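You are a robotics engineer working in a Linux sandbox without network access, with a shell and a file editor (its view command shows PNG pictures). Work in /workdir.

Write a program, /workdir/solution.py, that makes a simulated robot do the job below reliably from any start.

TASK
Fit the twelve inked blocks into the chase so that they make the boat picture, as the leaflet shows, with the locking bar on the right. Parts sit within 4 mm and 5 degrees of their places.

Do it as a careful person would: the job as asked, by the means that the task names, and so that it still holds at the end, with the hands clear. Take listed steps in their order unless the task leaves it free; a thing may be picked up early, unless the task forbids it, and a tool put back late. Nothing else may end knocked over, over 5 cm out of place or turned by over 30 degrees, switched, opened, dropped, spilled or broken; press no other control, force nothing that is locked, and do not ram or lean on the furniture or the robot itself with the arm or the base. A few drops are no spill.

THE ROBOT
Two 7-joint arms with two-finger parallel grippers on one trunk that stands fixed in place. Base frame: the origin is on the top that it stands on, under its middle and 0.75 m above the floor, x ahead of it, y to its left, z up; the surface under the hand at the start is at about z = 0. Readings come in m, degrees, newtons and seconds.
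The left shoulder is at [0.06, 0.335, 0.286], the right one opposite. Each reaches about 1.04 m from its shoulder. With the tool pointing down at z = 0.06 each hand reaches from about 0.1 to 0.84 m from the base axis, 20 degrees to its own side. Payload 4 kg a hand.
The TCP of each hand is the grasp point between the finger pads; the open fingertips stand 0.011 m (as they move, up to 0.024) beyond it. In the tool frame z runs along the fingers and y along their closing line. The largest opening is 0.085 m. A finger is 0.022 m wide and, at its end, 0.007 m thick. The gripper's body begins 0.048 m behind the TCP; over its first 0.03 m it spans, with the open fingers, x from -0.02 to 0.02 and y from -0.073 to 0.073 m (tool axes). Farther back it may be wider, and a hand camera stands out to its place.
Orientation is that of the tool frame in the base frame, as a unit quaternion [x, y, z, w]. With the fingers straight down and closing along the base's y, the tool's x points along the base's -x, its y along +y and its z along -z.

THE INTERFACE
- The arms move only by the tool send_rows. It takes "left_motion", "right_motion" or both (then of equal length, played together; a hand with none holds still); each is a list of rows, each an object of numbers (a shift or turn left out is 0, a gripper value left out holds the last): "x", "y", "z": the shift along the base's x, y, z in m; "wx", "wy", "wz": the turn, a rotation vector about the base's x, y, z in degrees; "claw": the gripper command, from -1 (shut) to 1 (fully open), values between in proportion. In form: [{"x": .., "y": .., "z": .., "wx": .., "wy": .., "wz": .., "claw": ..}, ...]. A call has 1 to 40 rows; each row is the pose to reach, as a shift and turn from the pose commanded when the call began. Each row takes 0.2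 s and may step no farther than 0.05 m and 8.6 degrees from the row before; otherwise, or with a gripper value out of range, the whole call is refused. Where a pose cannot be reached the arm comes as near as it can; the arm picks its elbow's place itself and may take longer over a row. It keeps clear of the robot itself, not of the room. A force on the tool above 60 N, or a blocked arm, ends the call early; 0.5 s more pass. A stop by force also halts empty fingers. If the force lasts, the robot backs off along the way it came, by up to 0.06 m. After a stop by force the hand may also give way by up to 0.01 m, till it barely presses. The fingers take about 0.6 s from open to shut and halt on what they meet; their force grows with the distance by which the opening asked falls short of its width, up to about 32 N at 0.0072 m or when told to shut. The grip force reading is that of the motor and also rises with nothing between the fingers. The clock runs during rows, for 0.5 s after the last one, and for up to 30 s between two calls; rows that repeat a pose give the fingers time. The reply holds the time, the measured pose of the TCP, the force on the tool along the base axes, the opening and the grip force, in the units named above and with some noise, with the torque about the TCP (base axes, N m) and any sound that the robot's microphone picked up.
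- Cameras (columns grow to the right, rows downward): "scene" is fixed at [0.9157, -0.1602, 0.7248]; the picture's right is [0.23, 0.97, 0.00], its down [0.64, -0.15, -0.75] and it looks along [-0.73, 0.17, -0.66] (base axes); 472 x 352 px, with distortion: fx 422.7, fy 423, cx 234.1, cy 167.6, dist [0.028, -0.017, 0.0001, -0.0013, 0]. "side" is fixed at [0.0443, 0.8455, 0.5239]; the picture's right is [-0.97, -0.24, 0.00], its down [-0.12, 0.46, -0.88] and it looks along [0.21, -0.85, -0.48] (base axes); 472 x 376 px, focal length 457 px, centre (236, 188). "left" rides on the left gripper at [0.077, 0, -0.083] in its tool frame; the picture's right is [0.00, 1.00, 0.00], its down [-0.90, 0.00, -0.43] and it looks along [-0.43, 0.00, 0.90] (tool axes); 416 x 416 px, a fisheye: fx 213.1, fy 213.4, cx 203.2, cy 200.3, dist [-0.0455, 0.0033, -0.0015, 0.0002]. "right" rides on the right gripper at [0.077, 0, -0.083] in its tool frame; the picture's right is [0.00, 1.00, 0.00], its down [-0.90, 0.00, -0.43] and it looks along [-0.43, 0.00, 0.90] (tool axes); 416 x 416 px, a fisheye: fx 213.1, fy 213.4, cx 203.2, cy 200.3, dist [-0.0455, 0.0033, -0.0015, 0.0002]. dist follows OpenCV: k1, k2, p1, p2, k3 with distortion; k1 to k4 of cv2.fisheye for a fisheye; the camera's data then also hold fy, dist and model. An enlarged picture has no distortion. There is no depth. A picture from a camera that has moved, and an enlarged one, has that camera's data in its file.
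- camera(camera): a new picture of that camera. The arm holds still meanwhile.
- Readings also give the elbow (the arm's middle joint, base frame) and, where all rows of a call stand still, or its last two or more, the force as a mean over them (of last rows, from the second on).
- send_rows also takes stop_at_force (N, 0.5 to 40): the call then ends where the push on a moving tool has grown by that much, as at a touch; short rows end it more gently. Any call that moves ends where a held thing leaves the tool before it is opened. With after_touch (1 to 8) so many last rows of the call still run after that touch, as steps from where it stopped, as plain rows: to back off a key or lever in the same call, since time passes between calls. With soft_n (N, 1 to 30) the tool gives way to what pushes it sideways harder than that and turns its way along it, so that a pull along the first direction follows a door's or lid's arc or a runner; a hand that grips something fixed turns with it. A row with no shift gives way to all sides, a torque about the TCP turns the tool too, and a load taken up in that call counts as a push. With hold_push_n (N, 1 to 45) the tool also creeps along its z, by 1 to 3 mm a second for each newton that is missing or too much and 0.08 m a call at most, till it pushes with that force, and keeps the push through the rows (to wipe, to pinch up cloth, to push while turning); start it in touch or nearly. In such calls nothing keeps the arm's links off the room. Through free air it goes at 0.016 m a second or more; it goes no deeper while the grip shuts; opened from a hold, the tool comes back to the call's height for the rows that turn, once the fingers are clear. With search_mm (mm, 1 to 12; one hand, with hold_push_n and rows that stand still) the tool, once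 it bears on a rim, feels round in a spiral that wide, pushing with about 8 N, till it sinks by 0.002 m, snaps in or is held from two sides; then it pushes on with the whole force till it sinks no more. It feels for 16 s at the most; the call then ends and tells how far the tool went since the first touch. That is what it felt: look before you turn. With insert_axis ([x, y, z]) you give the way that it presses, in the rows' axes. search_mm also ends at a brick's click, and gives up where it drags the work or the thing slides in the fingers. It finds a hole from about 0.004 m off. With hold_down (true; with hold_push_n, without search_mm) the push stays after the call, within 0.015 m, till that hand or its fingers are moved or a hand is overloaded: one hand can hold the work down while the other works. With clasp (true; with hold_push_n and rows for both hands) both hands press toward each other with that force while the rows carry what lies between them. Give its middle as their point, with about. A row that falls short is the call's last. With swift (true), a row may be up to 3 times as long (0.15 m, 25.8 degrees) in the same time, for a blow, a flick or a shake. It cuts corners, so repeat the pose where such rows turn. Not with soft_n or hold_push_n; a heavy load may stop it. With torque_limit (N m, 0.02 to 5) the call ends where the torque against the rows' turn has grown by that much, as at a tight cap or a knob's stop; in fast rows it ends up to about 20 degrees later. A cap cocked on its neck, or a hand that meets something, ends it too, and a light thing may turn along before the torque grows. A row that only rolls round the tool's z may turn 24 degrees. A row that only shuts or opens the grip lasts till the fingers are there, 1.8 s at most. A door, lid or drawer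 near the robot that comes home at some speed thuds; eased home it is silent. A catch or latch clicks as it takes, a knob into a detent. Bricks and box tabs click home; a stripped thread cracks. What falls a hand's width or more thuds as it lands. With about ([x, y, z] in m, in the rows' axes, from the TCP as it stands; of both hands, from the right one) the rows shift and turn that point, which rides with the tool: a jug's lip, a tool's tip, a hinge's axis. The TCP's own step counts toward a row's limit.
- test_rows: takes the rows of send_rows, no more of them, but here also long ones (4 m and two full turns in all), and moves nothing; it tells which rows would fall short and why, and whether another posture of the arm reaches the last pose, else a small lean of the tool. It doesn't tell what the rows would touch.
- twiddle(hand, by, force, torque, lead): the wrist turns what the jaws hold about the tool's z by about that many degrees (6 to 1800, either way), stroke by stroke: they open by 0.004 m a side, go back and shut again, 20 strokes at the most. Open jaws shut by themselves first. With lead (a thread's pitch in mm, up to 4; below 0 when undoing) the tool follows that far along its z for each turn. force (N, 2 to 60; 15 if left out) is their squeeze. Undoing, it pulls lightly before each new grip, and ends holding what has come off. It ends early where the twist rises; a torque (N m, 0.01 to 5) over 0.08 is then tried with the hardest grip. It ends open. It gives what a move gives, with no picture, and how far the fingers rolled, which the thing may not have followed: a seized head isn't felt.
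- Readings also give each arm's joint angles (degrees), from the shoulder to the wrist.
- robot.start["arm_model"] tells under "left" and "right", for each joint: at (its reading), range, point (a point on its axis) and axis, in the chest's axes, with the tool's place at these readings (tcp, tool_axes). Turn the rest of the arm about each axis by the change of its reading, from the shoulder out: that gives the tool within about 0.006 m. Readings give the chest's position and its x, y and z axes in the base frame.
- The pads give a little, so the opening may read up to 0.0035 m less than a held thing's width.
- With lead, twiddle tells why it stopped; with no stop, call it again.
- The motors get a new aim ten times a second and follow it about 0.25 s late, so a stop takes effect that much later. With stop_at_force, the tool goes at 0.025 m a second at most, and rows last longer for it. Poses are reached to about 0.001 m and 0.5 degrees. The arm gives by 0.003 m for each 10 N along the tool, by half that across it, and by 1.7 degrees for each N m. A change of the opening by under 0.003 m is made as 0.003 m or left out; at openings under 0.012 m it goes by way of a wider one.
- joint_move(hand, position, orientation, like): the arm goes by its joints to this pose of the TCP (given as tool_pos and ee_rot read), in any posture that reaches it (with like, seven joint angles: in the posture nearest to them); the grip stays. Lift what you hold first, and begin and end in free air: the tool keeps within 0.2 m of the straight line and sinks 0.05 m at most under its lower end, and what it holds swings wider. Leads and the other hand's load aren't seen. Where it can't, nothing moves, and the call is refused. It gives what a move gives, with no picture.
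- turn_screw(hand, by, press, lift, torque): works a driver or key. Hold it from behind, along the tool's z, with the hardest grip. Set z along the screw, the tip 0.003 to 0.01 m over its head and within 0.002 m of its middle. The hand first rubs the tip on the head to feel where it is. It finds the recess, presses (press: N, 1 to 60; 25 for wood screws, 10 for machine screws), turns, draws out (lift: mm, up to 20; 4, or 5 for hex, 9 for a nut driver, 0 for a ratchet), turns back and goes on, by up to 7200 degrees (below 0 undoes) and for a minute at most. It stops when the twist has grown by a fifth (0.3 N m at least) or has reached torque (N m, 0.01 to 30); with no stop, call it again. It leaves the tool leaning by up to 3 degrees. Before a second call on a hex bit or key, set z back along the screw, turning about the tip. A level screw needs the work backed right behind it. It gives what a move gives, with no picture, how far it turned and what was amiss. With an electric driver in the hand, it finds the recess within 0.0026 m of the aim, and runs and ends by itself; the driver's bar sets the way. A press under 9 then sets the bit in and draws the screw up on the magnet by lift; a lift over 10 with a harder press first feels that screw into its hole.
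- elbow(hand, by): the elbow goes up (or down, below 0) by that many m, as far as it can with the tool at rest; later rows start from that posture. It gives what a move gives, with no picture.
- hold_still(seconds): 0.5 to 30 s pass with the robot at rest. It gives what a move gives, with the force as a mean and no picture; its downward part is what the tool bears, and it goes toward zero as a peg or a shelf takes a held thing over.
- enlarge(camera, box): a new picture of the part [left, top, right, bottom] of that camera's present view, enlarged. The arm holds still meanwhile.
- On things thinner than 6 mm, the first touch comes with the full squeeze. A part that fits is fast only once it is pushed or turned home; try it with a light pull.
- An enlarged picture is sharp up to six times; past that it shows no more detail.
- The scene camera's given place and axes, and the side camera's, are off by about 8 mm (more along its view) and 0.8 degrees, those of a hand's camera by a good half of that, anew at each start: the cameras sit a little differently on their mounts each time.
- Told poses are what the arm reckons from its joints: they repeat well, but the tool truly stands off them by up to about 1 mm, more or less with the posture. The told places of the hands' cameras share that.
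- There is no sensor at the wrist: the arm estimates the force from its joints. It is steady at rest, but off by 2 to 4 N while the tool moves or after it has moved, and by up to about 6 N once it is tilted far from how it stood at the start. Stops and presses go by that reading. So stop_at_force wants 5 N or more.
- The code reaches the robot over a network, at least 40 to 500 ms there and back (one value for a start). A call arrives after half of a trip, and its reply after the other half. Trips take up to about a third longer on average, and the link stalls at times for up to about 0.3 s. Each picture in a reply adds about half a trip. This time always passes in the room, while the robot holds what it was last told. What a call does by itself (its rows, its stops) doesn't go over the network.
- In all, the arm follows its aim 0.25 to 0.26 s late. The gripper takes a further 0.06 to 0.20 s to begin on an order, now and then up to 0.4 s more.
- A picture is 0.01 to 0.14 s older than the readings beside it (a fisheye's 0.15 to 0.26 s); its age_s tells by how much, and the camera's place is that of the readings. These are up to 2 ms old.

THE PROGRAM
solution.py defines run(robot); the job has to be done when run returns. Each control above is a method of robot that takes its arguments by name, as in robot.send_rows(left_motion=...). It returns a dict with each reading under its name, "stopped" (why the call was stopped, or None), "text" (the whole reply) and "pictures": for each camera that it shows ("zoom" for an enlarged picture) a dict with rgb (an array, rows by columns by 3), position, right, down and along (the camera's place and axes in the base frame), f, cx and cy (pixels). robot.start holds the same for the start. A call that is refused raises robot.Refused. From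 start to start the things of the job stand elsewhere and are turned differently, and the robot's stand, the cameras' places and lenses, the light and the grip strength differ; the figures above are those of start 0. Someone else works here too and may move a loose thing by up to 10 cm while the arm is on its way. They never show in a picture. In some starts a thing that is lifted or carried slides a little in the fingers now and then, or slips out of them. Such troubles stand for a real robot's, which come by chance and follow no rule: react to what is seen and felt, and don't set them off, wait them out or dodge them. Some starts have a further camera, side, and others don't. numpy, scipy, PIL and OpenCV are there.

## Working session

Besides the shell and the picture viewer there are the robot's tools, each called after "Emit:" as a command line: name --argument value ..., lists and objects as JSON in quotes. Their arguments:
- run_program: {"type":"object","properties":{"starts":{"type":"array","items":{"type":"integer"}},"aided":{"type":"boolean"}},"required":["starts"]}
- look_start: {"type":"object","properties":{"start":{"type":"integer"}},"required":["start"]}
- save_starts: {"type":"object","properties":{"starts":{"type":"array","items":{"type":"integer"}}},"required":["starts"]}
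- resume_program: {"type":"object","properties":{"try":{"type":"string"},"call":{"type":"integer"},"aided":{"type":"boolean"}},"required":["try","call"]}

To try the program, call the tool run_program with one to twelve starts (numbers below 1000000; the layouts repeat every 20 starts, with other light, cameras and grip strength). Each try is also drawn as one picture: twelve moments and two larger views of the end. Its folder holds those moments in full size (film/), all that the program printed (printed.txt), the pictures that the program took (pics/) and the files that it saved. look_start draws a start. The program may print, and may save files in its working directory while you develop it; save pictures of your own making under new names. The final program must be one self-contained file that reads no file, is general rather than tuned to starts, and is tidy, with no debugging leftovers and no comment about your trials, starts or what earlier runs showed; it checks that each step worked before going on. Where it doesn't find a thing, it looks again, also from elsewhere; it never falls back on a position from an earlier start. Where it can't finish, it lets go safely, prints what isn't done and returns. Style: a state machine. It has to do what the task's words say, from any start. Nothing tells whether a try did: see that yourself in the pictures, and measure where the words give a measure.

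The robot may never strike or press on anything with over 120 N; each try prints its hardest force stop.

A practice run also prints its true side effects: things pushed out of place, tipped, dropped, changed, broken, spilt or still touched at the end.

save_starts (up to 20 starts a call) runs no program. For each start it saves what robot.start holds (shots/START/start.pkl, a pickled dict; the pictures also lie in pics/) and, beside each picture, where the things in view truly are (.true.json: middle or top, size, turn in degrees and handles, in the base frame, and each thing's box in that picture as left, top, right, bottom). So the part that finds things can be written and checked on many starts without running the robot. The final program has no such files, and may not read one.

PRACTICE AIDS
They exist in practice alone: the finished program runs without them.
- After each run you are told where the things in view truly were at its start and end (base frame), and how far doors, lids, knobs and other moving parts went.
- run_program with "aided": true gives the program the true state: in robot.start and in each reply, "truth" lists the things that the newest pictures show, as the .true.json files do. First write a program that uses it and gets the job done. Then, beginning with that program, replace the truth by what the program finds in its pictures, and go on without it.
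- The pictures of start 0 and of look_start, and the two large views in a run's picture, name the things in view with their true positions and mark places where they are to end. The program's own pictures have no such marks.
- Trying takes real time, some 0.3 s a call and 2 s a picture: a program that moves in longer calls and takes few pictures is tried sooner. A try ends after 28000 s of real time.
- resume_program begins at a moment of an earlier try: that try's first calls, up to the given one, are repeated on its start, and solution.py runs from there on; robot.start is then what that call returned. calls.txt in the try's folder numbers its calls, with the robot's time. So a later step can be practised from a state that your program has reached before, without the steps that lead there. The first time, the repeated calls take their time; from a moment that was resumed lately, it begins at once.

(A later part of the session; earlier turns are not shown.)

```bash
cd /workdir && sed -n 520,600p src/2_vision.py; cat src/3_arm.py src/4_plan.py
```

```text
        return maps[layer, pixels[..., 1], pixels[..., 0]]

    def weigh(self, maps, skin, rotations, middles):
        """For each pose of the body, the evidence that it covers, and the most that it could."""
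        points = skin.points @ rotations.transpose(0, 2, 1) + middles[:, None]
        rays = self.view.eye - points
        facing = np.maximum((rays * (skin.normals @ rotations.transpose(0, 2, 1))).sum(2), 0)
        weights = skin.areas * facing / (rays ** 2).sum(2) ** 1.5
        return ((weights * self.read(maps, skin.inked.astype(int), points)).sum(1),
                weights @ np.where(skin.inked, self.ink, 1.0))

    def bears_out(self, pose):
        """The share of the part's body that the picture shows at this pose."""
        covered, most = self.weigh(self.blurred(0.5), skin_of(self.part, 3.0), pose[None, :3, :3],
                                   apply(pose, self.part.middle)[None])
        return covered[0] / most[0]

    def suspects(self, z):
        """Points at that height where the picture shows unexplained wood or ink."""
        mask = cv2.morphologyEx(np.uint8(self.maps.max(0) > 0.5), cv2.MORPH_CLOSE, disc(3))
        mask = cv2.morphologyEx(mask, cv2.MORPH_OPEN, disc(int(7 / self.pixel)))
        _, _, stats, centres = cv2.connectedComponentsWithStats(mask)
        rays = at_height((centres - self.view.centre) / self.view.focal, 1.0)
        return [along_ray(self.view, shift(*apply(self.view.camera, ray)), z)[:3, 3]
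                for ray, area in zip(rays[1:], stats[1:, 4] * self.pixel ** 2) if 200 < area < 9000]


def fit_body(views, part, point, ground):
    """The part's pose near a point, in whatever way it lies, and the share that is borne out."""
    evidence = [Evidence(view, part, ground) for view in views]
    random = np.random.default_rng(0)
    reach = np.arange(-1, 1.01, 0.1)
    grid = point + np.array(list(product(reach * part.radius, reach * part.radius, reach * 30))) + 15 * UP
    filled = sum(each.read(np.maximum(*each.blurred(6.0))[None], 0, grid) for each in evidence)
    middle = grid[filled > filled.max() - 0.15 * len(views)].mean(0)
    rotations = Rotation.random(3000, random_state=random).as_matrix()
    middles = np.tile(middle, (len(rotations), 1))
    for spacing, keep, step, rounds in ((7, 150, 4.0, 3), (6, 50, 2.5, 4), (4, 12, 1.3, 6), (3, 4, 0.6, 8)):
        skin, maps = skin_of(part, spacing), [each.blurred(spacing / 3) for each in evidence]

        def scores(rotations, middles):
            return sum(each.weigh(layers, skin, rotations, middles)[0] for each, layers in zip(evidence, maps))

        best = np.argsort(-scores(rotations, middles))[:keep]
        rotations, middles = rotations[best], middles[best]
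        for _ in range(rounds):
            count = 1200 // keep // (1 + (spacing < 5))
            changes = random.normal(0, step, (keep, count, 6)) * random.uniform(0, 1, (keep, count, 6)) ** 2 * 2
            changes[:, 0] = 0
            spins = changes[..., 3:] / [part.radius, 12 if part is BAR else part.radius, part.radius]
            rotations = np.repeat(rotations, count, 0) @ Rotation.from_rotvec(spins.reshape(-1, 3)).as_matrix()
            middles = (middles[:, None] + changes[..., :3]).reshape(-1, 3)
            values = scores(rotations, middles).reshape(keep, count)
            best = np.arange(keep) * count + values.argmax(1)
            rotations, middles = rotations[best], middles[best]
    pose = shift(*middles[values.max(1).argmax()])
    pose[:3, :3] = rotations[values.max(1).argmax()]
    pose = pose @ turn(y=180 * (part is BAR and pose[2, 2] < 0)) @ shift(*-part.middle)
    return pose, np.mean([each.bears_out(pose) for each in evidence])
# --------------------------------------------------------------------------- arms
# A stance is a pose of the tool as six numbers: the position, the lean from straight down
# (a level rotation vector) and the yaw, which counts whole turns as the wrist does.

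WRIST = 310.0           # from the grasp point back to the wrist
NEAREST = 248.0         # the wrist's distance from the shoulder, at least and at most
FARTHEST = 715.0
UPPER_ARM = 421.0
FOREARM = 314.0
OPEN = 85.0


class Trouble(Exception):
    """A step did not come out as planned."""


def pose_of(stance):
    return shift(*stance[:3]) @ turn(*stance[3:5]) @ turn(z=stance[5]) @ FINGERS_DOWN


def raised(stance, by):
    return stance + [0, 0, by, 0, 0, 0]


def backed(stance, by):
    return np.r_[apply(pose_of(stance), [0, 0, -by]), stance[3:]]


def wrapped(angle):
    return (angle + 180) % 360 - 180


def subdivided(stances, length, angle):
    """The way through the stances in short steps, without the first stance."""
    steps = []
    for start, end in zip(stances, stances[1:]):
        change = end - start
        count = max(np.linalg.norm(change[:3]) / length, np.linalg.norm(change[3:]) / angle, 1)
        steps += list(np.linspace(start, end, int(np.ceil(count)) + 1)[1:])
    return steps


class Arm:
    """One arm with its gripper and its camera."""

    def __init__(self, robot, side):
        self.robot, self.side, self.sign = robot, side, 1 if side == "left" else -1
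        start = robot.start
        shoulder = np.array(start["arm_model"][side]["point"][0]) @ np.array(start["chest axes"])
        self.shoulder = 1000 * (shoulder + start["chest position"])
        self.read(start)
        self.aim = self.stance
        self.lens = start["pictures"][side]
        self.camera = inverse(self.tool) @ camera_pose(self.lens)
        self.mount, self.cast, self.chase, self.calibrated = np.eye(4), np.zeros(3), None, False

    def read(self, reply):
        self.tool = shift(*1000 * np.array(reply[self.side + "_tool_pos"]))
        self.tool[:3, :3] = Rotation.from_quat(reply[self.side + "_ee_rot"]).as_matrix()
        self.gap = 1000 * reply[self.side + "_finger_gap"]
        self.joints = reply[self.side + "_joint angles"]
        self.stance = self.stance_of(self.tool, -self.sign * self.joints[6])

    def easiest_yaw(self, point):
        """The yaw at which the wrist's last joint is in the middle of its range."""
        x, y = point[:2] - self.shoulder[:2]
        return np.degrees(np.arctan2(y, x)) + 180 * self.sign

    def twist(self, stance):
        return stance[5] - self.easiest_yaw(stance)

    def stance_of(self, pose, twist=0.0):
        """The stance for a tool pose, with the wrist wound about that far."""
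        lean, yaw = lean_and_yaw(pose @ FINGERS_DOWN)
        near = self.easiest_yaw(pose[:3, 3]) + twist
        return np.r_[pose[:3, 3], lean[:2], near + wrapped(yaw - near)]

    def upright(self, point, twist=0.0):
        return np.r_[point, 0, 0, self.easiest_yaw(np.asarray(point)) + twist]

    def outreach(self, stance):
        """The level direction away from the shoulder, and how much the wrist could still move
        in and out along it. Inward, the upper arm must not come to stand upright."""
        wrist = apply(pose_of(stance), [0, 0, -WRIST]) - self.shoulder
        nearest = np.sqrt(max(NEAREST ** 2 - wrist[2] ** 2,
                              (FOREARM + 25) ** 2 - (UPPER_ARM - wrist[2]) ** 2, 0))
        farthest = np.sqrt(max(FARTHEST ** 2 - wrist[2] ** 2, 0))
        distance = np.linalg.norm(wrist[:2])
        return unit(wrist[:2]), distance - nearest, farthest - distance

    def rows(self, stances):
        start, rows, last = pose_of(self.aim), [], np.zeros(3)
        for stance in stances:
            vector = to_vector(pose_of(stance) @ inverse(start))[3:]
            vector = min((vector + turns * 360 * unit(vector) for turns in (-1, 0, 1)),
                         key=lambda option: np.linalg.norm(option - last))
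            values, last = np.r_[(stance[:3] - self.aim[:3]) / 1000, vector], vector
            rows.append(dict(zip(("x", "y", "z", "wx", "wy", "wz"), values.tolist())))
        return rows

    def can_follow(self, stances):
        try:
            reply = self.robot.test_rows(**{self.side + "_motion": self.rows(stances)})
        except self.robot.Refused:
            return False
        return reply["text"].startswith("every row is in reach")

    def send(self, rows, **options):
        """Play the rows; whether the touch that was asked for has ended them."""
        try:
            reply = self.robot.send_rows(**{self.side + "_motion": rows}, **options)
        except self.robot.Refused as refusal:
            raise Trouble(f"a move was refused: {refusal}")
        self.read(reply)
        if reply["stopped"] and "as much as was asked" not in reply["stopped"]:
            self.aim = self.stance
            raise Trouble(reply["stopped"].split(";")[0])
        return bool(reply["stopped"])

    def move(self, *stances, pace=45.0, gap=None, touch=None):
        """Go through the stances, pace mm a row. With touch, stop at that force.
        Returns whether the whole way was gone."""
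        steps = subdivided([self.aim, *stances], pace, 8.0)
        steps += steps[-1:] * (0 if touch else 2)
        while steps:
            count = 20 if len(steps) > 22 else 22
            chunk, steps = steps[:count], steps[count:]
            claw = {} if gap is None else {"claw": gap * 2 / OPEN - 1}
            stopped = self.send([{**row, **claw} for row in self.rows(chunk)],
                                **({"stop_at_force": touch} if touch else {}))
            way = np.array([self.aim] + subdivided([self.aim, *chunk], 0.25, 0.25))
            self.aim = way[np.linalg.norm(way - self.stance, axis=1).argmin() if stopped else -1]
            if np.linalg.norm(self.aim - self.stance) > 9:
                self.aim = self.stance
                raise Trouble(f"the {self.side} arm did not get where it was sent")
            if stopped:
                return False
        return True

    def settle(self, within=1.5):
        """In free air, make up what the tool stands off its aim."""
        if np.linalg.norm(self.aim - self.stance) > within:
            goal, self.aim = self.aim, self.stance
            self.move(goal)

    def unwind(self):
        """In free air, bring the elbow back on top if it has wandered round."""
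        if abs(self.joints[2]) < 70 and self.joints[1] > 0:
            return
        tool = pose_of(self.aim)
        like = [180 - self.sign * self.easiest_yaw(self.aim), 15, 0, 95, 0, 70, self.joints[6]]
        try:
            self.read(self.robot.joint_move(
                hand=self.side, position=(tool[:3, 3] / 1000).tolist(), like=list(map(float, like)),
                orientation=Rotation.from_matrix(tool[:3, :3]).as_quat().tolist()))
        except self.robot.Refused:
            return
        self.aim = self.stance

    def set_gap(self, *gaps):
        self.send([{"claw": min(gap, OPEN) * 2 / OPEN - 1} for gap in gaps + gaps[-1:]])

    def look(self, point, radius):
        """A picture of the level square that reaches that far round the point."""
        lens, camera = self.lens, self.tool @ self.camera @ self.mount
        local = apply(inverse(camera), point + at_height(radius * COMPASS[::10], 0.0))
        flat = np.clip(local[:, :2] / np.maximum(local[:, 2:], 1.0), -1.3, 1.3)
        middle, half = (flat.min(0) + flat.max(0)) / 2, max(np.ptp(flat, axis=0).max() / 2, 0.1)
        grid = middle + half * np.stack(np.meshgrid(*[np.linspace(-1, 1, 9)] * 2), -1)
        matrix = np.array([[lens["f"], 0, lens["cx"]], [0, lens["fy"], lens["cy"]], [0, 0, 1]])
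        pixels = cv2.fisheye.distortPoints(grid, matrix, np.array(lens["dist"], float))
        low = np.floor([pixels[:, 0, 0].max(), pixels[0, :, 1].max()])
        high = np.ceil([pixels[:, -1, 0].min(), pixels[-1, :, 1].min()])
        size = np.array(lens["rgb"].shape[1::-1])
        box = np.r_[np.clip(low, 0, size - 40), np.clip(high, 40, size)]
        picture = self.robot.enlarge(camera=self.side, box=box.astype(int).tolist())
        return View(picture["pictures"]["zoom"], self.tool, self.gap, self.mount, self.cast)


# --------------------------------------------------------------------------- planning

SHALLOW = 5.0           # how far the fingertips reach below the top of a part to be seated
HEADROOM = 12.0         # between what is carried and what it passes over
LEAN = 46.0             # of the tool, to turn a part over
Grip = namedtuple("Grip", "held width roll cost")
Plan = namedtuple("Plan", "arm grip opening grasp goal rest")


def gripper_points(gap):
    """Points on the outside of the fingers, the gripper and its camera, in the tool frame."""
    tip, half = fingertip(gap), gap / 2
    finger = [(half, tip), (half + 3.5, tip), (half + 7, tip), (half, tip - 8), (half + 8, tip - 8),
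              (half + 9, tip - 18), (half + 14, tip - 28)]
    points = [(x, sign * y, z) for x in np.linspace(-11, 11, 5) for y, z in finger for sign in (1, -1)]
    points += [(x, sign * min(half + 34, 74), z) for x in (-20, 0, 20) for sign in (1, -1)
               for z in (tip - 48, tip - 75)]
    points += [(x, y, z) for x, z in ((-70, -62), (-70, -110), (62, -72), (98, -80), (98, -115))
               for y in (-20, 0, 20)]
    points += [(x, y, z) for x, y in 55 * COMPASS[::15] for z in (-150, -230, -WRIST)]
    return np.array(points)


def side_pinch(part, sides):
    """How two opposite sides can be pinched: a frame between them with y across them,
    their distance, and the angle between them."""
    near, far = (part.corners[[side, (side + 1) % 4]] for side in sides)
    skew = np.degrees(np.arccos(np.clip(-part.normals[sides[0]] @ part.normals[sides[1]], -1, 1)))
    closing = unit(part.normals[sides[1]] - part.normals[sides[0]])
    across = np.array([closing[1], -closing[0]])
    low = max((face @ across).min() for face in (near, far))
    high = min((face @ across).max() for face in (near, far))
    margin = min(9.0, (high - low) / 2)
    offset = np.clip(0.0, low + margin, high - margin)
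    reached = []
    for face in (near, far):
        face = face[np.argsort(face @ across)]
        reached.append(np.interp([offset - 11, offset + 11], face @ across, face @ closing))
    centre = offset * across + (reached[1].max() + reached[0].min()) / 2 * closing
    frame = shift(*centre, part.middle[2]) @ turn(z=np.degrees(np.arctan2(across[1], across[0])))
    return frame, reached[1].max() - reached[0].min(), skew


def seating_grips(part):
    """The grips by the top few millimetres. held is the part's pose in the tool frame."""
    frame, width, _ = side_pinch(part, (1, 3) if part is BAR else (0, 2))
    back = part.height / 2 - SHALLOW + fingertip(width)
    return [Grip(inverse(frame @ turn(z=flip) @ shift(z=back) @ FINGERS_DOWN), width, 0, 0.0)
            for flip in (0, 180)]


def moving_grips(part, pose):
    """Grips on any two opposite faces of a part at this pose, with the tool leaning or not."""
    pinches = [side_pinch(part, (0, 2)), side_pinch(part, (1, 3)),
               (shift(*part.middle) @ turn(x=90), part.height, 0.0)]
    body = part.solid(np.eye(4))
    for frame, width, skew in pinches:
        up = (pose @ frame)[2, :3]
        if skew > 28 or width > OPEN - 12 or abs(up[1]) > 0.72:
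            continue
        upright = np.degrees(np.arctan2(up[0], up[2]))
        for pitch, flip in product((0, 15, -15, 25, -25, 35, -35, LEAN, -LEAN), (0, 180)):
            axis = frame @ turn(y=upright + pitch) @ turn(z=flip)
            inside = (body.clearance(apply(axis, np.arange(70.0)[:, None] * UP)) < 0).sum()
            for back, roll in [(0, 0), (0, 10), (0, -10), (0, 18), (0, -18), (4, 0), (7, 0), (11, 0)]:
                if 4 <= inside - back <= 55:
                    cost = skew / 8 + (pitch / 20) ** 2 + (roll / 8) ** 2 + max(11 - inside + back, 0) / 3
                    held = inverse(axis @ shift(z=back + fingertip(width)) @ FINGERS_DOWN)
                    yield Grip(held, width, roll, cost + back / 20)


def rests(part, grip):
    """Ways to put a gripped part down: (cost, its pose over the origin). The cost counts how
    often it would still have to be turned. A block may be let go aslant, to fall upright."""
    sides = (1, 2) if part is BAR else (2, 1)
    faces = [(-UP, 0), (UP, 0 if part is BAR else 2)]
    faces += [(np.r_[normal, 0], sides[side % 2]) for side, normal in enumerate(part.normals)]
    for normal, turns in faces:
        flat = turn(*swing(normal, -UP))
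        upright = swing((flat @ inverse(grip.held))[:3, 2], -UP)
        lean = np.linalg.norm(upright)
        slant = np.clip(lean - LEAN, 0, 0 if part is BAR else 8 if turns else 42)
        pose = turn(*slant * unit(upright)) @ flat @ shift(*-part.middle)
        pose = shift(z=-part.heights(pose).min()) @ pose
        clear = apply(pose @ inverse(grip.held), gripper_points(grip.width + 9))[:, 2].min() > 1.5
        if clear and lean - slant < LEAN + 8:
            yield 25 * turns + slant / 15 + ((lean - slant) / 40) ** 2, pose


def grasp_pose(grip, pose):
    """Where the tool stands to take that grip on a part at this pose."""
    tip = shift(z=fingertip(grip.width))
    return pose @ inverse(grip.held) @ tip @ turn(x=grip.roll) @ inverse(tip)


def strain(arm, stance):
    """How awkward a stance is for the arm; infinite if it is out of reach."""
    (_, inward, outward), twist = arm.outreach(stance), abs(arm.twist(stance))
    if min(inward, outward) < 0 or twist > 165 or np.linalg.norm(stance[3:5]) > LEAN + 10:
        return np.inf
    beyond_middle = -arm.sign * stance[1] - 60
    return sum((max(excess, 0) / scale) ** 2 for excess, scale in (
        (twist - 110, 20), (20 - inward, 15), (90 - outward, 50), (beyond_middle, 120)))


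class Planner:
    """Chooses grips, free spots and ways for one part, in the scene as it was last seen."""

    def __init__(self, ground, part):
        self.ground, self.part = ground, part
        self.others = {other: pose for other, pose in ground.poses.items() if other is not part}
        chase = ground.chase
        self.leaflet = Solid(chase @ LEAFLET, rectangle(-900, 900, 0, 500), -50, 330)
        self.things = chase_walls(chase) + [other.solid(pose) for other, pose in self.others.items()]
        self.solids = self.things + [
            self.leaflet, Solid(chase, OUTSIDE, BOARD, FLOOR),
            Solid(chase, BOARD_AREA, TABLE, BOARD), Solid(chase, 9 * BOARD_AREA, -99, TABLE)]

    def room(self, stance, gap):
        """The distance from the gripper to the nearest thing except the part."""
        points = apply(pose_of(stance), gripper_points(gap))
        return min(solid.clearance(points).min() for solid in self.solids)

    def clear_of(self, arm, stance, spare=15.0):
        """The stance, moved as far as needed into the arm's reach and away from the leaflet."""
        stance, (direction, inward, outward) = stance.copy(), arm.outreach(stance)
        stance[:2] += direction * (max(spare - inward, 0) - max(spare - outward, 0))
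        points = apply(pose_of(stance), gripper_points(OPEN))
        normal = self.leaflet.normals[0]
        stance[:2] += normal[:2] / (normal[:2] @ normal[:2]) * max(-self.leaflet.clearance(points).min(), 0)
        return stance

    def above(self, stance, gap, held=None, spare=HEADROOM):
        """The stance, raised till the gripper and what it holds stand above everything."""
        points, poses = gripper_points(gap), self.ground.poses
        if held is not None:
            points, poses = np.r_[points, apply(held, self.part.vertices)], self.others
        ceiling = max([part.heights(pose).max() for part, pose in poses.items()]
                      + [self.ground.chase[2, 3] + BLOCK_TOP])
        return raised(stance, max(ceiling + spare - apply(pose_of(stance), points)[:, 2].min(), 0))

    def way(self, arm, start, goal, gap, held=None):
        """Stances that lead from the start up, and over everything to above the goal."""
        spare = HEADROOM + 6 * (held is None)
        ends = [self.above(end, gap, held, spare) for end in (start, goal)]
        return [ends[0], *(self.clear_of(arm, self.above(step, gap, held, spare))
                           for step in subdivided(ends, 90.0, 24.0)[:-1]), ends[1]]

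    def viewpoint(self, arm, point, height, twist=0.0):
        """A stance whose camera looks down on the point from that height. The tool leans
        only where the point lies too near the shoulder or too far from it."""
        outward = unit(point[:2] - arm.shoulder[:2])
        options = []
        for lean in (0, 10, 20, 30, -10, -20):
            stance = arm.upright(point, twist)
            stance[3:5] = lean * np.array([-outward[1], outward[0]])
            stance[:3] -= pose_of(stance)[:3, :3] @ (arm.camera[:3, 3] + [-0.24 * height, 0, height])
            cleared = self.clear_of(arm, stance, 25)
            options.append((np.linalg.norm(cleared - stance) / height + abs(lean) / 100, cleared))
        return min(options, key=lambda option: option[0])[1]

    def free_spots(self):
        """Places on the board with room round them for the part and the fingers."""
        spots, radius = [], self.part.radius
        for x, y in product(range(-390, 391, 30), range(-45, 106, 30)):
            pose = self.ground.chase @ shift(x, y, BOARD)
            room = min([self.ground.beyond(OUTSIDE, pose)] + [
                np.linalg.norm(place[:2, 3] - pose[:2, 3]) - other.radius
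                for other, place in self.others.items()]) - radius
            if room > 0 and self.ground.beyond(BOARD_AREA, pose) < -radius:
                spots.append((max(25 - room, 0) / 4, pose))
        return spots

    def grasps(self, arms, grips):
        """Each arm's grasps with room for the fingers, as (cost, plan without a goal)."""
        for arm, grip in product(arms, grips):
            grasp = arm.stance_of(grasp_pose(grip, self.ground.poses[self.part]))
            cost = grip.cost + strain(arm, grasp)
            for play, extra in ((7.0, 0.0), (4.0, 1.5), (2.5, 4.0)) if cost < np.inf else ():
                opening = min(grip.width + 2 * play + abs(grip.roll) / 3, OPEN)
                if self.room(grasp, opening) > 1.5:
                    yield cost + extra, Plan(arm, grip, opening, grasp, None, None)
                    break

    def seating_plans(self, arms):
        """Plans that take the part straight to its place."""
        if tilt_of(self.ground.poses[self.part]) < 8:
            for cost, plan in self.grasps(arms, seating_grips(self.part)):
                goal = plan.arm.stance_of(plan.arm.chase @ self.part.place @ inverse(plan.grip.held))
                yield cost + strain(plan.arm, goal), plan._replace(goal=goal)

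    def moving_plans(self, arms):
        """Plans that turn the part or take it to a better spot; their goals are chosen later."""
        for cost, plan in self.grasps(arms, moving_grips(self.part, self.ground.poses[self.part])):
            for more, rest in rests(self.part, plan.grip):
                yield cost + more + 9, plan._replace(rest=rest)

    def set_down(self, arm, held, width, rest, start):
        """The best stance to put the held part down at, so that it can be taken again."""
        options = []
        for cost, spot in self.free_spots():
            cost += 3 * strain(arm, arm.upright(spot[:3, 3] + 40 * UP))
            for yaw in range(-135, 181, 45) if cost < np.inf else ():
                goal = arm.stance_of(spot @ turn(z=yaw) @ rest @ inverse(held))
                options.append((cost + strain(arm, goal) + abs(yaw) / 90 * (tilt_of(rest) < 45)
                                + np.linalg.norm(goal - start) / 150, goal))
        for cost, goal in sorted(options, key=lambda option: option[0]):
            if cost < np.inf and self.room(goal, width + 9) > 1:
                return goal
        return None

    def roomier(self):
        """A pose close by where the part would have more room round it."""
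        part = self.part
        outline = sample_lines([(part.corners[i - 1], part.corners[i], 0, 0) for i in range(4)], 4.0)
        outline = at_height(outline.points, 2 - part.height)
        start = self.ground.poses[part]
        return max((shift(*distance * direction) @ start for distance in (20, 12, 6) for direction in COMPASS[::10]),
                   key=lambda pose: min(thing.clearance(apply(pose, outline)).min() for thing in self.things))


def entry_offset(part, outlines):
    """The small shift from the part's place that leaves it most room among these outlines."""
    corners = part.top(part.place)[:, :2]
    offsets = np.array(list(product(np.arange(-2, 9.1, 0.25), repeat=2)))
    room = np.full(len(offsets), 4.0)
    for outline in outlines:
        axes = np.r_[side_normals(corners), -side_normals(outline)]
        apart = (outline @ axes.T).min(0) - (corners @ axes.T).max(0) - offsets @ axes.T
        room = np.minimum(room, apart.max(1))
    return offsets[np.argmax(room - 0.05 * np.linalg.norm(offsets, axis=1))]
```

```bash
cd /workdir && cat src/5_job.py; cat src/dev.py; cat build.sh; cat lv.py; cat t7.py; cat t14.py
```

```text
# --------------------------------------------------------------------------- the job

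TRIES = 14              # for each part
TOUCH = 9.0             # newtons
OVER_RIM = 2.5 - FLOOR  # a part that is lifted so far from its seat passes over the rim


class State(Enum):
    FIND_CHASE = auto()
    CALIBRATE = auto()
    SURVEY = auto()
    CHOOSE = auto()
    LOCATE = auto()
    PLAN = auto()
    APPROACH = auto()
    GRASP = auto()
    SET_DOWN = auto()
    CARRY = auto()
    SEAT = auto()
    CHECK = auto()
    DRAG = auto()
    REVIEW = auto()
    RECOVER = auto()
    FINISH = auto()
    DONE = auto()


class Job:
    """The state machine: each state is the method of that name and returns the next one."""

    def __init__(self, robot):
        self.arms = [Arm(robot, "right"), Arm(robot, "left")]
        self.loose, self.merits = {}, {}    # where each part was last seen, and how clearly
        self.seated = {}                    # the poses of the finished parts in the chase's frame
        self.tries = Counter()
        self.part = self.chosen = self.held = self.drag_goal = None
        self.complete = False

    def run(self):
        state = State.FIND_CHASE
        while state is not State.DONE:
            try:
                state = getattr(self, state.name.lower())()
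            except Trouble as trouble:
                print(f"{self.part.name if self.part else 'setting up'}: {trouble}")
                state = State.DONE if state is State.FINISH else State.RECOVER

    # ---- helpers

    @property
    def ground(self):
        seated = {part: self.arm.chase @ pose for part, pose in self.seated.items()}
        return Ground(self.arm.chase, {**self.loose, **seated})

    @property
    def planner(self):
        return Planner(self.ground, self.part)

    def spent(self, what, limit):
        self.tries[what] += 1
        return self.tries[what] > limit

    def solids(self, but=None):
        """The seated parts, which may hide things from the camera."""
        return [part.solid(self.arm.chase @ pose) for part, pose in self.seated.items() if part is not but]

    def offset(self, part):
        """How a loose part stands off its place: its distance, its turn and how far its highest
        corner stands too high."""
        pose = inverse(self.arm.chase @ part.place) @ self.loose[part]
        yaw = abs(lean_and_yaw(pose)[1])
        return (np.linalg.norm(pose[:2, 3]), min(yaw, 180 - yaw) if part is BAR else yaw,
                np.abs(part.top(pose)[:, 2]).max())

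    def accept(self, part):
        """Count the part as seated if it lies in its place."""
        if np.all(np.less(self.offset(part), (3.5, 3.5, 2.0))):
            self.seated[part] = inverse(self.arm.chase) @ self.loose.pop(part)
        return part in self.seated

    def travel(self, goal, gap=None):
        """Rise above everything and go to the stance, or to above it."""
        arm = self.arm
        way = self.planner.way(arm, arm.aim, goal, arm.gap if gap is None else gap, self.held)
        arm.move(*way, gap=gap, pace=45 if self.held is None else 30)
        arm.settle()

    def park(self):
        arm = self.arm
        rest = arm.upright((340, 560 * arm.sign, 300), -60 * arm.sign)
        if arm.chase is None:
            arm.move(rest)
        else:
            self.travel(rest)
        arm.unwind()

    def use(self, arm):
        if arm is not self.arm:
            self.park()
            self.arm = arm

    def scan(self, point, radius, twist=0.0):
        """Look down on a point with the arm on that side, and note the loose parts there."""
        if self.arm.sign * point[1] < -150:
            self.use(next(arm for arm in self.arms if arm is not self.arm))
        self.travel(self.planner.viewpoint(self.arm, point, 90 + 1.25 * radius, twist), OPEN)
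        view, solids = self.arm.look(point, radius), self.solids() + chase_walls(self.arm.chase)
        wanted = [part for part in PARTS if part not in self.seated]
        for part, sighting in search(view, wanted, self.ground, solids).items():
            if merit(sighting) > min(self.merits.get(part, 0), SURE):
                self.loose[part], self.merits[part] = sighting.pose, merit(sighting)
        return view

    def sight(self, part, pose):
        """Look closely at a part that is expected at this pose; whether it is there."""
        view, solids = self.arm.look(pose[:3, 3], part.radius + 25), self.solids() + chase_walls(self.arm.chase)
        best = refine(view, part, [pose], self.ground, solids)
        if merit(best) < SURE:
            best = max([best, *search(view, [part], self.ground, solids).values()], key=merit)
        if part is BAR and difference(pose, best.pose)[1] > 90:
            best = best._replace(pose=best.pose @ turn(z=180))
        if merit(best) > SEEN:
            self.loose[part], self.merits[part] = best.pose, merit(best)
        return merit(best) > SEEN

    def sight_chase(self, solids):
        """Set the chase's pose right for the arm's present posture, or follow it if it was moved."""
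        arm = self.arm
        spread, reaches = (3, 3, FIXED, FIXED, FIXED, 1), (2.9, 1.5, 1)
        fit = fit_chase(arm.look(arm.chase[:3, 3], 125), arm.chase, spread, reaches, solids)
        if fit.support > 0.45:
            arm.chase = fit.pose
            return
        for twist in (0, 70, -70):
            self.travel(self.planner.viewpoint(arm, arm.chase[:3, 3], 300, twist))
            view = arm.look(arm.chase[:3, 3], 230)
            pose = find_chase(view, arm.chase[2, 3])
            if pose is not None:
                pose = along_ray(view, levelled(pose), arm.chase[2, 3])
                moved = fit_chase(view, pose, spread, reaches).pose @ inverse(arm.chase)
                for each in self.arms:
                    each.chase = moved @ each.chase
                break
        raise Trouble("the chase was not where it had been")

    def holding(self):
        width = self.chosen.grip.width
        return width - (4 if self.chosen.rest is None else min(14, width / 2)) < self.arm.gap < width + 6

    def let_go(self):
        arm = self.arm
        self.loose[self.part], self.held = arm.tool @ self.held, None
        arm.set_gap(arm.gap + 9)
        arm.move(backed(arm.aim, 45), pace=15)

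    # ---- getting to know the scene

    def find_chase(self):
        self.arm = self.arms[1]
        self.park()
        self.arm = arm = self.arms[0]
        for y, twist in product((-60, 90, -220), (0, 70)):
            arm.move(arm.upright((340 - min(y + 60, 0) / 2, y, 300), twist), gap=OPEN)
            pose = find_chase(arm.look(np.array([290, y + 70, -TABLE]), 230), -TABLE)
            if pose is not None:
                self.arms[1].chase = arm.chase = levelled(shift(z=-TABLE - pose[2, 3]) @ pose)
                return State.CALIBRATE
        print("the chase was not found")
        return State.FINISH

    def calibrate(self):
        """Feel the height of the chase's floor, then measure how the camera is mounted."""
        arm = self.arm
        if self.spent(arm, 4):
            return State.FINISH
        self.travel(self.planner.viewpoint(arm, arm.chase[:3, 3], 260), OPEN)
        views = [arm.look(arm.chase[:3, 3], 150)]
        pose = find_chase(views[0], arm.chase[2, 3])
        if pose is None:
            return State.FIND_CHASE
        arm.chase = along_ray(views[0], levelled(pose), arm.chase[2, 3])
        spot = apply(arm.chase, [30 * (self.tries[arm] // 2) * (-1) ** self.tries[arm], 0, FLOOR])
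        floor = arm.upright(spot + fingertip(40) * UP, -50 * arm.sign)
        self.travel(raised(floor, 60), gap=40)
        arm.move(raised(floor, 12), pace=20)
        if arm.move(raised(floor, -12), pace=3, touch=7) or abs(arm.stance[2] - floor[2]) > 7:
            raise Trouble("the chase's floor was not felt")
        z = arm.stance[2] - fingertip(arm.gap) - FLOOR
        for aside, twist, height in ((0, -95, 220), (70, -20, 250), (-45, -20, 270), (0, 85, 220)):
            point = apply(arm.chase, [aside * arm.sign, 0, 0])
            self.travel(self.planner.viewpoint(arm, point, height, twist * arm.sign), OPEN)
            views.append(arm.look(arm.chase[:3, 3], 135))
        result = calibrate(views, z)
        if result is None:
            raise Trouble("the chase was not seen clearly")
        arm.mount, arm.chase = result
        grey = views[0].face(arm.chase @ shift(z=FLOOR), OPENING)
        if grey is not None:
            arm.cast = arm.cast + np.median(grey.colours, axis=0) * [1, 1, 0]
        arm.calibrated = True
        return State.SURVEY

    def survey(self):
        for aside in (130, 350):
            self.scan(apply(self.arm.chase, [-aside * self.arm.sign, 5, 0]), 215)
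        for arm in self.arms:
            if not arm.calibrated:
                self.use(arm)
                return State.CALIBRATE
        return State.CHOOSE

    # ---- one part after the other

    def choose(self):
        self.part = next((part for part in PARTS if part not in self.seated), None)
        if self.part is None:
            return State.REVIEW
        if self.spent(self.part, TRIES):
            return State.FINISH
        return State.PLAN if self.part in self.loose else State.LOCATE

    def locate(self):
        """Search for the part, beginning where it was last seen."""
        part, chase = self.part, self.arm.chase
        last = np.r_[self.loose.get(part, chase)[:2, 3], chase[2, 3]]
        spots = [apply(chase, [x, y, 0]) for x in range(-450, 451, 150) for y in (-80, 80)]
        spots.sort(key=lambda spot: np.linalg.norm(spot - last) + 900 * (spot[1] * self.arm.sign < -150))
        examined = []
        for spot, radius, twist in [(last, 170, 0), (last, 130, 70)] + [(spot, 140, 0) for spot in spots]:
            self.forget(part)
            view = self.scan(spot, radius, twist * np.sign(self.arm.twist(self.arm.aim)))
            if self.merits.get(part, 0) > SURE:
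                return State.CHOOSE
            points = Evidence(view, part, self.ground).suspects(chase[2, 3])
            points.sort(key=lambda point: np.linalg.norm(point - last))
            for point in ([self.loose[part][:3, 3]] if part in self.loose else []) + points[:3]:
                if all(np.linalg.norm(point - other) > 25 for other in examined):
                    examined.append(point)
                    if self.ground.holds(shift(*point)) and self.examine(point):
                        return State.CHOOSE
        print(f"{part.name}: not found")
        return State.FINISH

    def forget(self, part):
        self.merits.pop(part, None)
        return self.loose.pop(part, None)

    def examine(self, point):
        """Look at a point from three sides; whether the part lies there, on whatever face."""
        arm, part, views = self.arm, self.part, []
        self.forget(part)
        for twist in np.array([100, 0, -100]) * (1 if arm.twist(arm.aim) > 0 else -1):
            self.travel(self.planner.viewpoint(arm, point, 230, twist), OPEN)
            views.append(arm.look(point, part.radius + 45))
        pose, share = fit_body(views, part, point, self.ground)
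        if share > LIKELY and self.ground.bears(part, pose):
            self.loose[part], self.merits[part] = pose, SURE
        return part in self.loose

    def inspect(self, part, twist=0.0):
        """Go over a part that was seen from afar and look closely; whether it is there."""
        pose = self.forget(part)
        self.travel(self.planner.viewpoint(self.arm, pose[:3, 3], 170, twist), OPEN)
        return self.sight(part, pose)

    def plan(self):
        """Choose the arm and the grip: straight to the place if possible, else to a better spot."""
        part, planner = self.part, self.planner
        if self.accept(part):
            return State.CHOOSE
        if np.all(np.less(self.offset(part), (12, 20, 16))) and not self.spent((part, State.DRAG), 3):
            self.drag_goal = self.arm.chase @ shift(-0.5, -1.5) @ part.place
            return State.DRAG
        options = list(planner.seating_plans(self.arms))
        if min((cost for cost, _ in options), default=np.inf) > 6:
            options += planner.moving_plans(self.arms)
        options.sort(key=lambda option: option[0] + 0.3 * (option[1].arm is not self.arm))
        failed = Counter()
        for cost, plan in options:
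            arm, grip, kind = plan.arm, plan.grip, (plan.arm, cost // 12)
            if cost == np.inf or failed[kind] > 5:
                continue
            failed[kind] += 1
            goal = plan.goal if plan.rest is None else planner.set_down(
                arm, grip.held, grip.width, plan.rest, plan.grasp)
            if goal is None:
                continue
            self.use(arm)
            if arm.can_follow([*planner.way(arm, arm.aim, backed(plan.grasp, 25), plan.opening), plan.grasp,
                               *planner.way(arm, plan.grasp, goal, grip.width, grip.held), goal]):
                self.chosen = plan._replace(goal=goal)
                return State.APPROACH
        print(f"{part.name}: no grip found")
        if self.spent((part, State.PLAN), 1):
            self.drag_goal = planner.roomier()
            return State.DRAG
        self.park()
        return State.LOCATE

    def approach(self):
        """Stand over the part and see that it still lies as it did."""
        part, plan, expected = self.part, self.chosen, self.loose[self.part]
        self.travel(backed(plan.grasp, 25), plan.opening)
        if not (tilt_of(expected) < (8 if part is BAR else 45) and self.sight(part, expected)):
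            view = self.arm.look(apply(expected, part.middle), part.radius + 25)
            if Evidence(view, part, self.ground).bears_out(expected) < LIKELY - 0.15:
                print(f"{part.name}: not where it was")
                return State.LOCATE
        grasp = self.arm.stance_of(grasp_pose(plan.grip, self.loose[part]), self.arm.twist(plan.grasp))
        distance, angle = difference(expected, self.loose[part])
        if distance > 10 or angle > 7 or self.planner.room(grasp, plan.opening) < 1:
            return State.CHOOSE
        self.chosen = plan._replace(grasp=grasp)
        return State.GRASP

    def grasp(self):
        arm, part, plan = self.arm, self.part, self.chosen
        arm.move(raised(plan.grasp, 15), pace=10)
        if not arm.move(plan.grasp, pace=5, touch=TOUCH) or arm.stance[2] - plan.grasp[2] > 2.5:
            raise Trouble("the fingers came down on something")
        arm.set_gap(plan.grip.width + 1, plan.grip.width - 3, 0)
        if not self.holding():
            raise Trouble("the fingers did not shut on it")
        tip = inverse(arm.tool) @ grasp_pose(plan.grip, self.loose[part])
        self.held = shift(tip[0, 3], 0, tip[2, 3]) @ plan.grip.held
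        arm.move(self.planner.above(arm.aim, arm.gap, self.held), pace=12)
        if not self.holding():
            raise Trouble("it slipped out of the fingers")
< truncated lines 330-374 >
...urn arm.stance_of(pose @ inverse(self.held), arm.twist(arm.aim))

        def lower(stance):
            if not arm.move(stance, pace=4, touch=TOUCH) or arm.stance[2] - stance[2] > 2.5:
                raise Trouble("it came down on something")

        outlines = [other.top(pose)[:, :2] for other, pose in self.seated.items()]
        x, y = entry_offset(part, outlines + ([] if part is BAR else WALLS[:3]))
        front = -2.25 - 0.5 * (part.row % 3)
        low = self.depth() + 1.5 + BLOCK_TOP - part.place[2, 3] if part.row else 0.7
        arm.move(at(x, y, 28), pace=10)
        lower(at(x, y, max(OVER_RIM, low)))
        if part is BAR:
            arm.move(at(-2, y, OVER_RIM), at(-2, 4, OVER_RIM), pace=3)
            lower(at(-2, 4, low + 3, 3))
            arm.move(at(-2, front, low + 3, 3), pace=3)
            lower(at(-2, front, low - 0.5))
        else:
            if part.row:
                arm.move(at(x, front, max(OVER_RIM, low)), pace=3)
                y = front + max((arm.stance - arm.aim)[:3] @ arm.chase[:3, 1] - 0.6, 0)
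            lower(at(x, y, low))
            arm.move(at(x, front, low), at(-0.5, front, low), pace=3)
        self.let_go()
        self.loose[part] = arm.chase @ part.place
        return State.CHECK

    def check(self):
        """See where the part has come to lie. The bar's height shows best from its side."""
        arm, part = self.arm, self.part
        if part is BAR:
            across = wrapped(lean_and_yaw(arm.chase)[1] - arm.easiest_yaw(self.loose[part][:3, 3]))
            seen = self.inspect(part, min(across, wrapped(across + 180), key=abs))
        else:
            seen = self.sight(part, self.loose[part])
        if not seen:
            self.loose[part] = arm.chase @ part.place
            return State.LOCATE
        if not self.accept(part):
            print(f"{part.name}: not yet in its place")
        return State.CHOOSE

    def drag(self):
        """Draw a part a short way with the fingertips on its top."""
        arm, part, goal = self.arm, self.part, self.drag_goal
        pose, gap = levelled(self.loose[part]), 0.0 if part is BAR else 10.0
        if part is BAR and difference(pose, goal)[1] > 90:
            goal = goal @ turn(z=180)
        held = min((inverse(turn(z=yaw) @ FINGERS_DOWN @ shift(z=-fingertip(gap))) for yaw in (0, 180)),
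                   key=lambda held: abs(arm.twist(arm.stance_of(pose @ inverse(held)))))
        start = arm.stance_of(pose @ inverse(held))
        self.travel(start, gap)
        if arm.move(raised(start, -6), pace=2, touch=6):
            raise Trouble("its top was not felt")
        end = arm.stance_of(goal @ inverse(held), arm.twist(start))
        end[2] = arm.stance[2] - 2
        arm.move(end, pace=2)
        arm.move(raised(end, 45), pace=15)
        arm.set_gap(OPEN)
        self.loose[part] = goal
        return State.CHECK

    # ---- the end

    def review(self):
        """Measure all the parts in the chase once more."""
        arm = self.arm
        self.travel(self.planner.viewpoint(arm, arm.chase[:3, 3], 230), OPEN)
        self.sight_chase(self.solids())
        views = [arm.look(apply(arm.chase, [x, 0, BLOCK_TOP]), 85) for x in (-35, 35)]
        for part in PARTS:
            self.loose[part] = pose = arm.chase @ self.seated.pop(part)
            solids = self.solids() + chase_walls(arm.chase)
            fit = max((fit_part(view, part, pose, LYING, solids, (3, 1.5, 0.8)) for view in views), key=merit)
            if merit(fit) > 0.8:
                self.loose[part] = fit.pose
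            if merit(fit) > 0.8 or self.inspect(part):
                self.accept(part)
        self.complete = len(self.seated) == len(PARTS)
        return State.FINISH if self.complete else State.CHOOSE

    def recover(self):
        """Get the hand free and clear after a step went wrong, then look again."""
        arm = self.arm
        if self.spent(State.RECOVER, 60):
            return State.FINISH
        if self.held is not None and self.holding() and not self.spent((self.part, self.tries[self.part]), 1):
            arm.move(self.planner.above(arm.aim, arm.gap, self.held), pace=12)
            return State.SET_DOWN
        self.release()
        if arm.chase is None:
            return State.FIND_CHASE
        if not all(each.calibrated for each in self.arms):
            return State.SURVEY if arm.calibrated else State.CALIBRATE
        return State.LOCATE if self.part else State.CHOOSE

    def release(self):
        """Lower whatever is held till it rests, open the fingers and rise."""
        arm = self.arm
        if self.held is not None:
            if self.holding():
                lowest = self.part.heights(arm.tool @ self.held).min()
                arm.move(raised(arm.aim, self.ground.table - lowest), pace=5, touch=TOUCH)
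            self.let_go()
        elif arm.chase is not None:
            if self.chosen and arm.gap < self.chosen.opening:
                arm.set_gap(self.chosen.opening)
            arm.move(self.planner.above(arm.aim, arm.gap), pace=15)

    def finish(self):
        missing = [part.name for part in PARTS if part not in self.seated]
        print("All parts are in the chase." if self.complete else
              "Not done: " + (", ".join(missing) or "the last check"))
        self.release()
        self.park()
        return State.DONE


def run(robot):
    Job(robot).run()


# ======================= development recorder (not part of the final program)
import pickle, time, traceback, builtins
np.set_printoptions(suppress=True, linewidth=200, precision=1)
LOG, TRUTH, CLOCK, LINES, NOTES = [], {}, [0.0], [], []
def rec(*a): LINES.append(' '.join(map(str, a)))
def print(*a): rec('  !!', *a); NOTES.append(' '.join(map(str, a)))
def tname(p): return p.name if p is BAR else p.name + ' block'
def terr(p, pose):
    t = TRUTH.get(tname(p))
    if t is None: return 'at %s' % np.r_[pose[:3, 3], lean_and_yaw(pose)[1]]
    mid = apply(pose, np.r_[(p.corners.min(0) + p.corners.max(0)) / 2, -p.height / 2])
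    dy = wrapped(np.degrees(np.arctan2(pose[1, 0], pose[0, 0])) - t['yaw'])
    if p is BAR: dy = (dy + 90) % 180 - 90
    return 'err %s' % np.r_[mid - np.array(t['centre']) * 1e3, dy, tilt_of(pose) - t['tilt']]
class Spy:
    def __init__(s, r):
        s.r, s.start, s.Refused = r, r.start, r.Refused
        for t in r.start.get('truth', []): TRUTH[t['name']] = t
    def __getattr__(s, name):
        def call(**kw):
            try: o = getattr(s.r, name)(**kw)
            except s.r.Refused as e:
                rec('      REFUSED', name, e); raise
            for t in o.get('truth', []): TRUTH[t['name']] = t
            CLOCK[0] = o.get('t', CLOCK[0])
            if name == 'joint_move': rec('      JOINTMOVE', kw['like'], o[kw['hand'] + '_joint angles'])
            if name == 'test_rows' and not o['text'].startswith('every'): rec('      TEST', o['text'][:150].replace('\n', ' '))
            if o.get('stopped'): rec('      STOP', o['stopped'][:70])
            for line in o['text'].split('\n'):
                if 'sound' in line or 'hear' in line or 'short' in line and name != 'test_rows': rec('      TEXT', line[:150])
            return o
        return call
def instrument(robot):
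    job = Job(Spy(robot)); cur = ['']
    look = Arm.look
    def spylook(arm, point, radius):
        v = look(arm, point, radius)
        LOG.append(dict(state=cur[0], part=job.part and job.part.name, side=arm.side, rgb=np.uint8(v.rgb), f=v.focal, c=v.centre, told=v.told,
                        tool=v.tool, gap=arm.gap, mount=arm.mount, cast=arm.cast, chase=arm.chase, truth=dict(TRUTH), held=job.held, t=CLOCK[0],
                        poses={p.name: x for p, x in (job.ground.poses if arm.chase is not None else {}).items()}, seated=[p.name for p in job.seated], point=point, radius=radius))
        return v
    Arm.look = spylook
    move = Arm.move
    def spymove(arm, *st, **kw):
        r = move(arm, *st, **kw)
        if cur[0] in ('grasp', 'seat', 'drag', 'set_down'): rec('        lag', arm.stance - arm.aim, 'gap %.1f' % arm.gap)
        return r
    Arm.move = spymove
    def off(p): return to_vector(inverse(p.place) @ inverse(job.arm.chase) @ job.ground.poses[p])
    def wrap(name):
        f = getattr(job, name)
        def g():
            cur[0] = name
            try: n = f()
            except Trouble:
                rec(f'{CLOCK[0]:5.0f} #{len(LOG)} {job.arm.side[0]} {name} [{job.part and job.part.name}] TROUBLE at {job.arm.stance} q {job.arm.joints}'); raise
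            p = job.part; a = job.arm; x = ''; poses = job.ground.poses if a.chase is not None else {}
            if name == 'calibrate' and a.calibrated: x = f'mount {to_vector(a.mount)} chase {to_vector(a.chase)} cast {a.cast * 10}'
            if name == 'survey': x = ' '.join(f'{q.name[:4]}:{m:.2f}' for q, m in job.merits.items())
            if name == 'plan' and n is State.APPROACH:
                c = job.chosen; x = f'rest {None if c.rest is None else round(tilt_of(c.rest))} grasp {c.grasp} goal {c.goal} tw {a.twist(c.grasp):.0f} goal tw {a.twist(c.goal):.0f} roll {c.grip.roll} w {c.grip.width:.1f} open {c.opening:.0f}'
            if name in ('approach', 'check', 'locate') and p in poses: x = f'merit {job.merits.get(p, 0):.2f} tilt {tilt_of(poses[p]):.0f} {terr(p, poses[p])}'
            if name == 'check' and p in poses: x += f' OFF {off(p)}'
            if name == 'carry' and job.held is not None: x = f'depth {job.depth():.1f} vs plan {to_vector(inverse(job.chosen.grip.held) @ job.held)} {terr(p, a.tool @ job.held)} chase {to_vector(a.chase)[[0,1,5]]}'
            if name == 'review': x = ' '.join(f'{q.name[:4]}{off(q)[[0,1,5]]}' for q in PARTS if q in poses)
            if name != 'choose': rec(f'{CLOCK[0]:5.0f} #{len(LOG)} {a.side[0]} {name} [{p and p.name}] -> {n.name} {x} q{[int(q) for q in a.joints[:3]]}')
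            return n
        setattr(job, name, g)
    for s in State:
        if s is not State.DONE: wrap(s.name.lower())
    return job
def record(action):
    t0 = time.time()
    try: action()
    except Exception: rec(traceback.format_exc()); builtins.print(traceback.format_exc()[-500:])
    open('dev.txt', 'w').write('\n'.join(LINES) + '\n')
    pickle.dump(LOG, open('log.pkl', 'wb'))
    builtins.print(len(NOTES) - 1, 'notes;', NOTES[-1:], 'real', round(time.time() - t0))
def run(robot):
    record(instrument(robot).run)
cd /workdir; cat src/[0-9]_*.py > core.py
if [ "$1" = dev ]; then cat core.py src/dev.py > solution.py; else cp core.py solution.py; fi
import sys,time,pickle,glob; from core import *
np.set_printoptions(suppress=True,linewidth=200,precision=2)
P={p.name:p for p in PARTS}
def tname(p): return p.name if p is BAR else p.name+' block'
_c={}
def log(run):
    if run not in _c: _c[run]=pickle.load(open(glob.glob(f'runs/{run}')[0]+'/log.pkl','rb'))
    return _c[run]
def view(e):
    t=e['told']
    v=View(dict(rgb=e['rgb'],f=e['f'],cx=e['c'][0],cy=e['c'][1],position=t[:3,3]/1e3,right=t[:3,0],down=t[:3,1],along=t[:3,2]),e['tool'],e['gap'],e['mount'],e['cast'])
    return v
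def ground(e): return Ground(e['chase'],{P[k]:v for k,v in e['poses'].items()})
def solids(e,but=None): return chase_walls(e['chase'])+[P[k].solid(e['poses'][k]) for k in e['seated'] if P[k] is not but]
def draw(v,p,pose,col,img,S=1):
    for z in (0,-p.band,-p.height):
        q=v.project(apply(pose,at_height(p.corners,z)))
        cv2.polylines(img,[np.int32((q+.5)*S*16-8)],True,col if z==0 else tuple(c//2 for c in col),1,cv2.LINE_AA,4)
def big(v,S=1,g=1): return np.uint8(255*(cv2.resize(np.uint8(v.rgb),None,fx=S,fy=S,interpolation=cv2.INTER_CUBIC)/255.)**g).copy()
def label(img,t): cv2.putText(img,str(t),(3,14),cv2.FONT_HERSHEY_SIMPLEX,.45,(255,255,0),1,cv2.LINE_AA); return img
def montage(ims,cols,name='v/m.png'):
    h=max(i.shape[0] for i in ims); w=max(i.shape[1] for i in ims)
    M=np.zeros((h*((len(ims)+cols-1)//cols),w*cols,3),np.uint8)
    for k,i in enumerate(ims): M[k//cols*h:k//cols*h+i.shape[0],k%cols*w:k%cols*w+i.shape[1]]=i
    cv2.imwrite(name,M[...,::-1])
def terr(e,p,pose):
    t=e['truth'].get(tname(p))
    if t is None: return np.zeros(5)
    mid=apply(pose,np.r_[(p.corners.min(0)+p.corners.max(0))/2,-p.height/2])
    dy=(np.degrees(np.arctan2(pose[1,0],pose[0,0]))-t['yaw']+180)%360-180
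    if p is BAR: dy=(dy+90)%180-90
    return np.r_[mid-np.array(t['centre'])*1e3,dy,tilt_of(pose)-t['tilt']]
if __name__=='__main__':
    ims=[]
    for a in sys.argv[1:]:
        run,ns=a.split(':')
        for n in ns.split(','):
            e=log(run)[int(n)-1]; ims.append(label(big(view(e)),f"{run} #{n} {e['state']} {e['part']}"))
    montage(ims,3 if len(ims)!=4 else 2)
import json,glob,pickle,time
from core import *
np.set_printoptions(suppress=True,linewidth=200,precision=0)
class R: pass
for n in range(20):
    r=R(); r.start=pickle.load(open(f'shots/{n}/start.pkl','rb'))
    T={}
    for f in glob.glob(f'shots/{n}/pics/*.true.json'):
        d=json.load(open(f))
        for t in (d if isinstance(d,list) else d['things']): T[t['name']]=t
    arms=[Arm(r,'right'),Arm(r,'left')]
    c=np.array(T['printing chase']['centre'][:2])*1e3 if 'printing chase' in T else np.array(T['woodcut board']['centre'][:2])*1e3-[30,0]
    chase=shift(*c,26)@turn(z=-90)
    for a in arms: a.chase=chase
    poses={}
    for p in PARTS:
        t=T.get(p.name if p is BAR else p.name+' block')
        if t is None: continue
        poses[p]=shift(*np.array(t['centre'])*1e3)@turn(y=-t['tilt'])@turn(z=t['yaw'])@shift(*-(p.corners.min(0)+p.corners.max(0))/2,p.height/2)
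    pl=Planner(Ground(chase,poses)); out=[str(c),str(len(poses))]
    for p in list(poses):
        t0=time.time(); o=pl.seating_plans(arms,p); c=min([c for c,_ in o],default=np.inf)
        if c>6:
            o+=pl.moving_plans(arms,p); o.sort(key=lambda x:x[0])
            if not o: out.append(f'{p.name} NONE {poses[p][:3,3]}'); continue
            b=o[0][1]; g=b.goal if b.seating else pl.set_down(b.arm,p,b.grip.held,b.grasp)
            out.append(f"{p.name}{poses[p][:2,3]}t{tilt_of(poses[p]):.0f} c{o[0][0]:.0f} {b.arm.side[0]}{'S' if b.seating else 'M'} lean{b.grasp[3:5]} r{b.grip.roll} ->{g if g is None else g[:2]}")
        del poses[p]
    print(n,' | '.join(out))
from lv import *
ims=[]
for a in sys.argv[1:]:
    run,ns=a.split(':'); es=[log(run)[int(n)-1] for n in ns.split(',')]; vs=[view(e) for e in es]; e=es[0]
    p=P[e['part']]; g=ground(e); ev=Evidence(vs[0],p,g); pts=ev.suspects(26); c=np.array(e['truth'][tname(p)]['centre'])*1e3
    print(run,'suspects',np.array(pts).round(),'true',c)
    t0=time.time(); pose,share=fit_body(vs,p,min(pts,key=lambda q:np.linalg.norm(q-c)),g); print('  share %.2f'%share,terr(e,p,pose),'%.1fs'%(time.time()-t0))
    for v in vs:
        img=big(v,1,.8); draw(v,p,pose,(0,255,0),img); m=Evidence(v,p,g).maps
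        ims+=[img,np.uint8(np.dstack([m[0],m[1],0*m[0]-1])*127+127)]
montage(ims,4)
```

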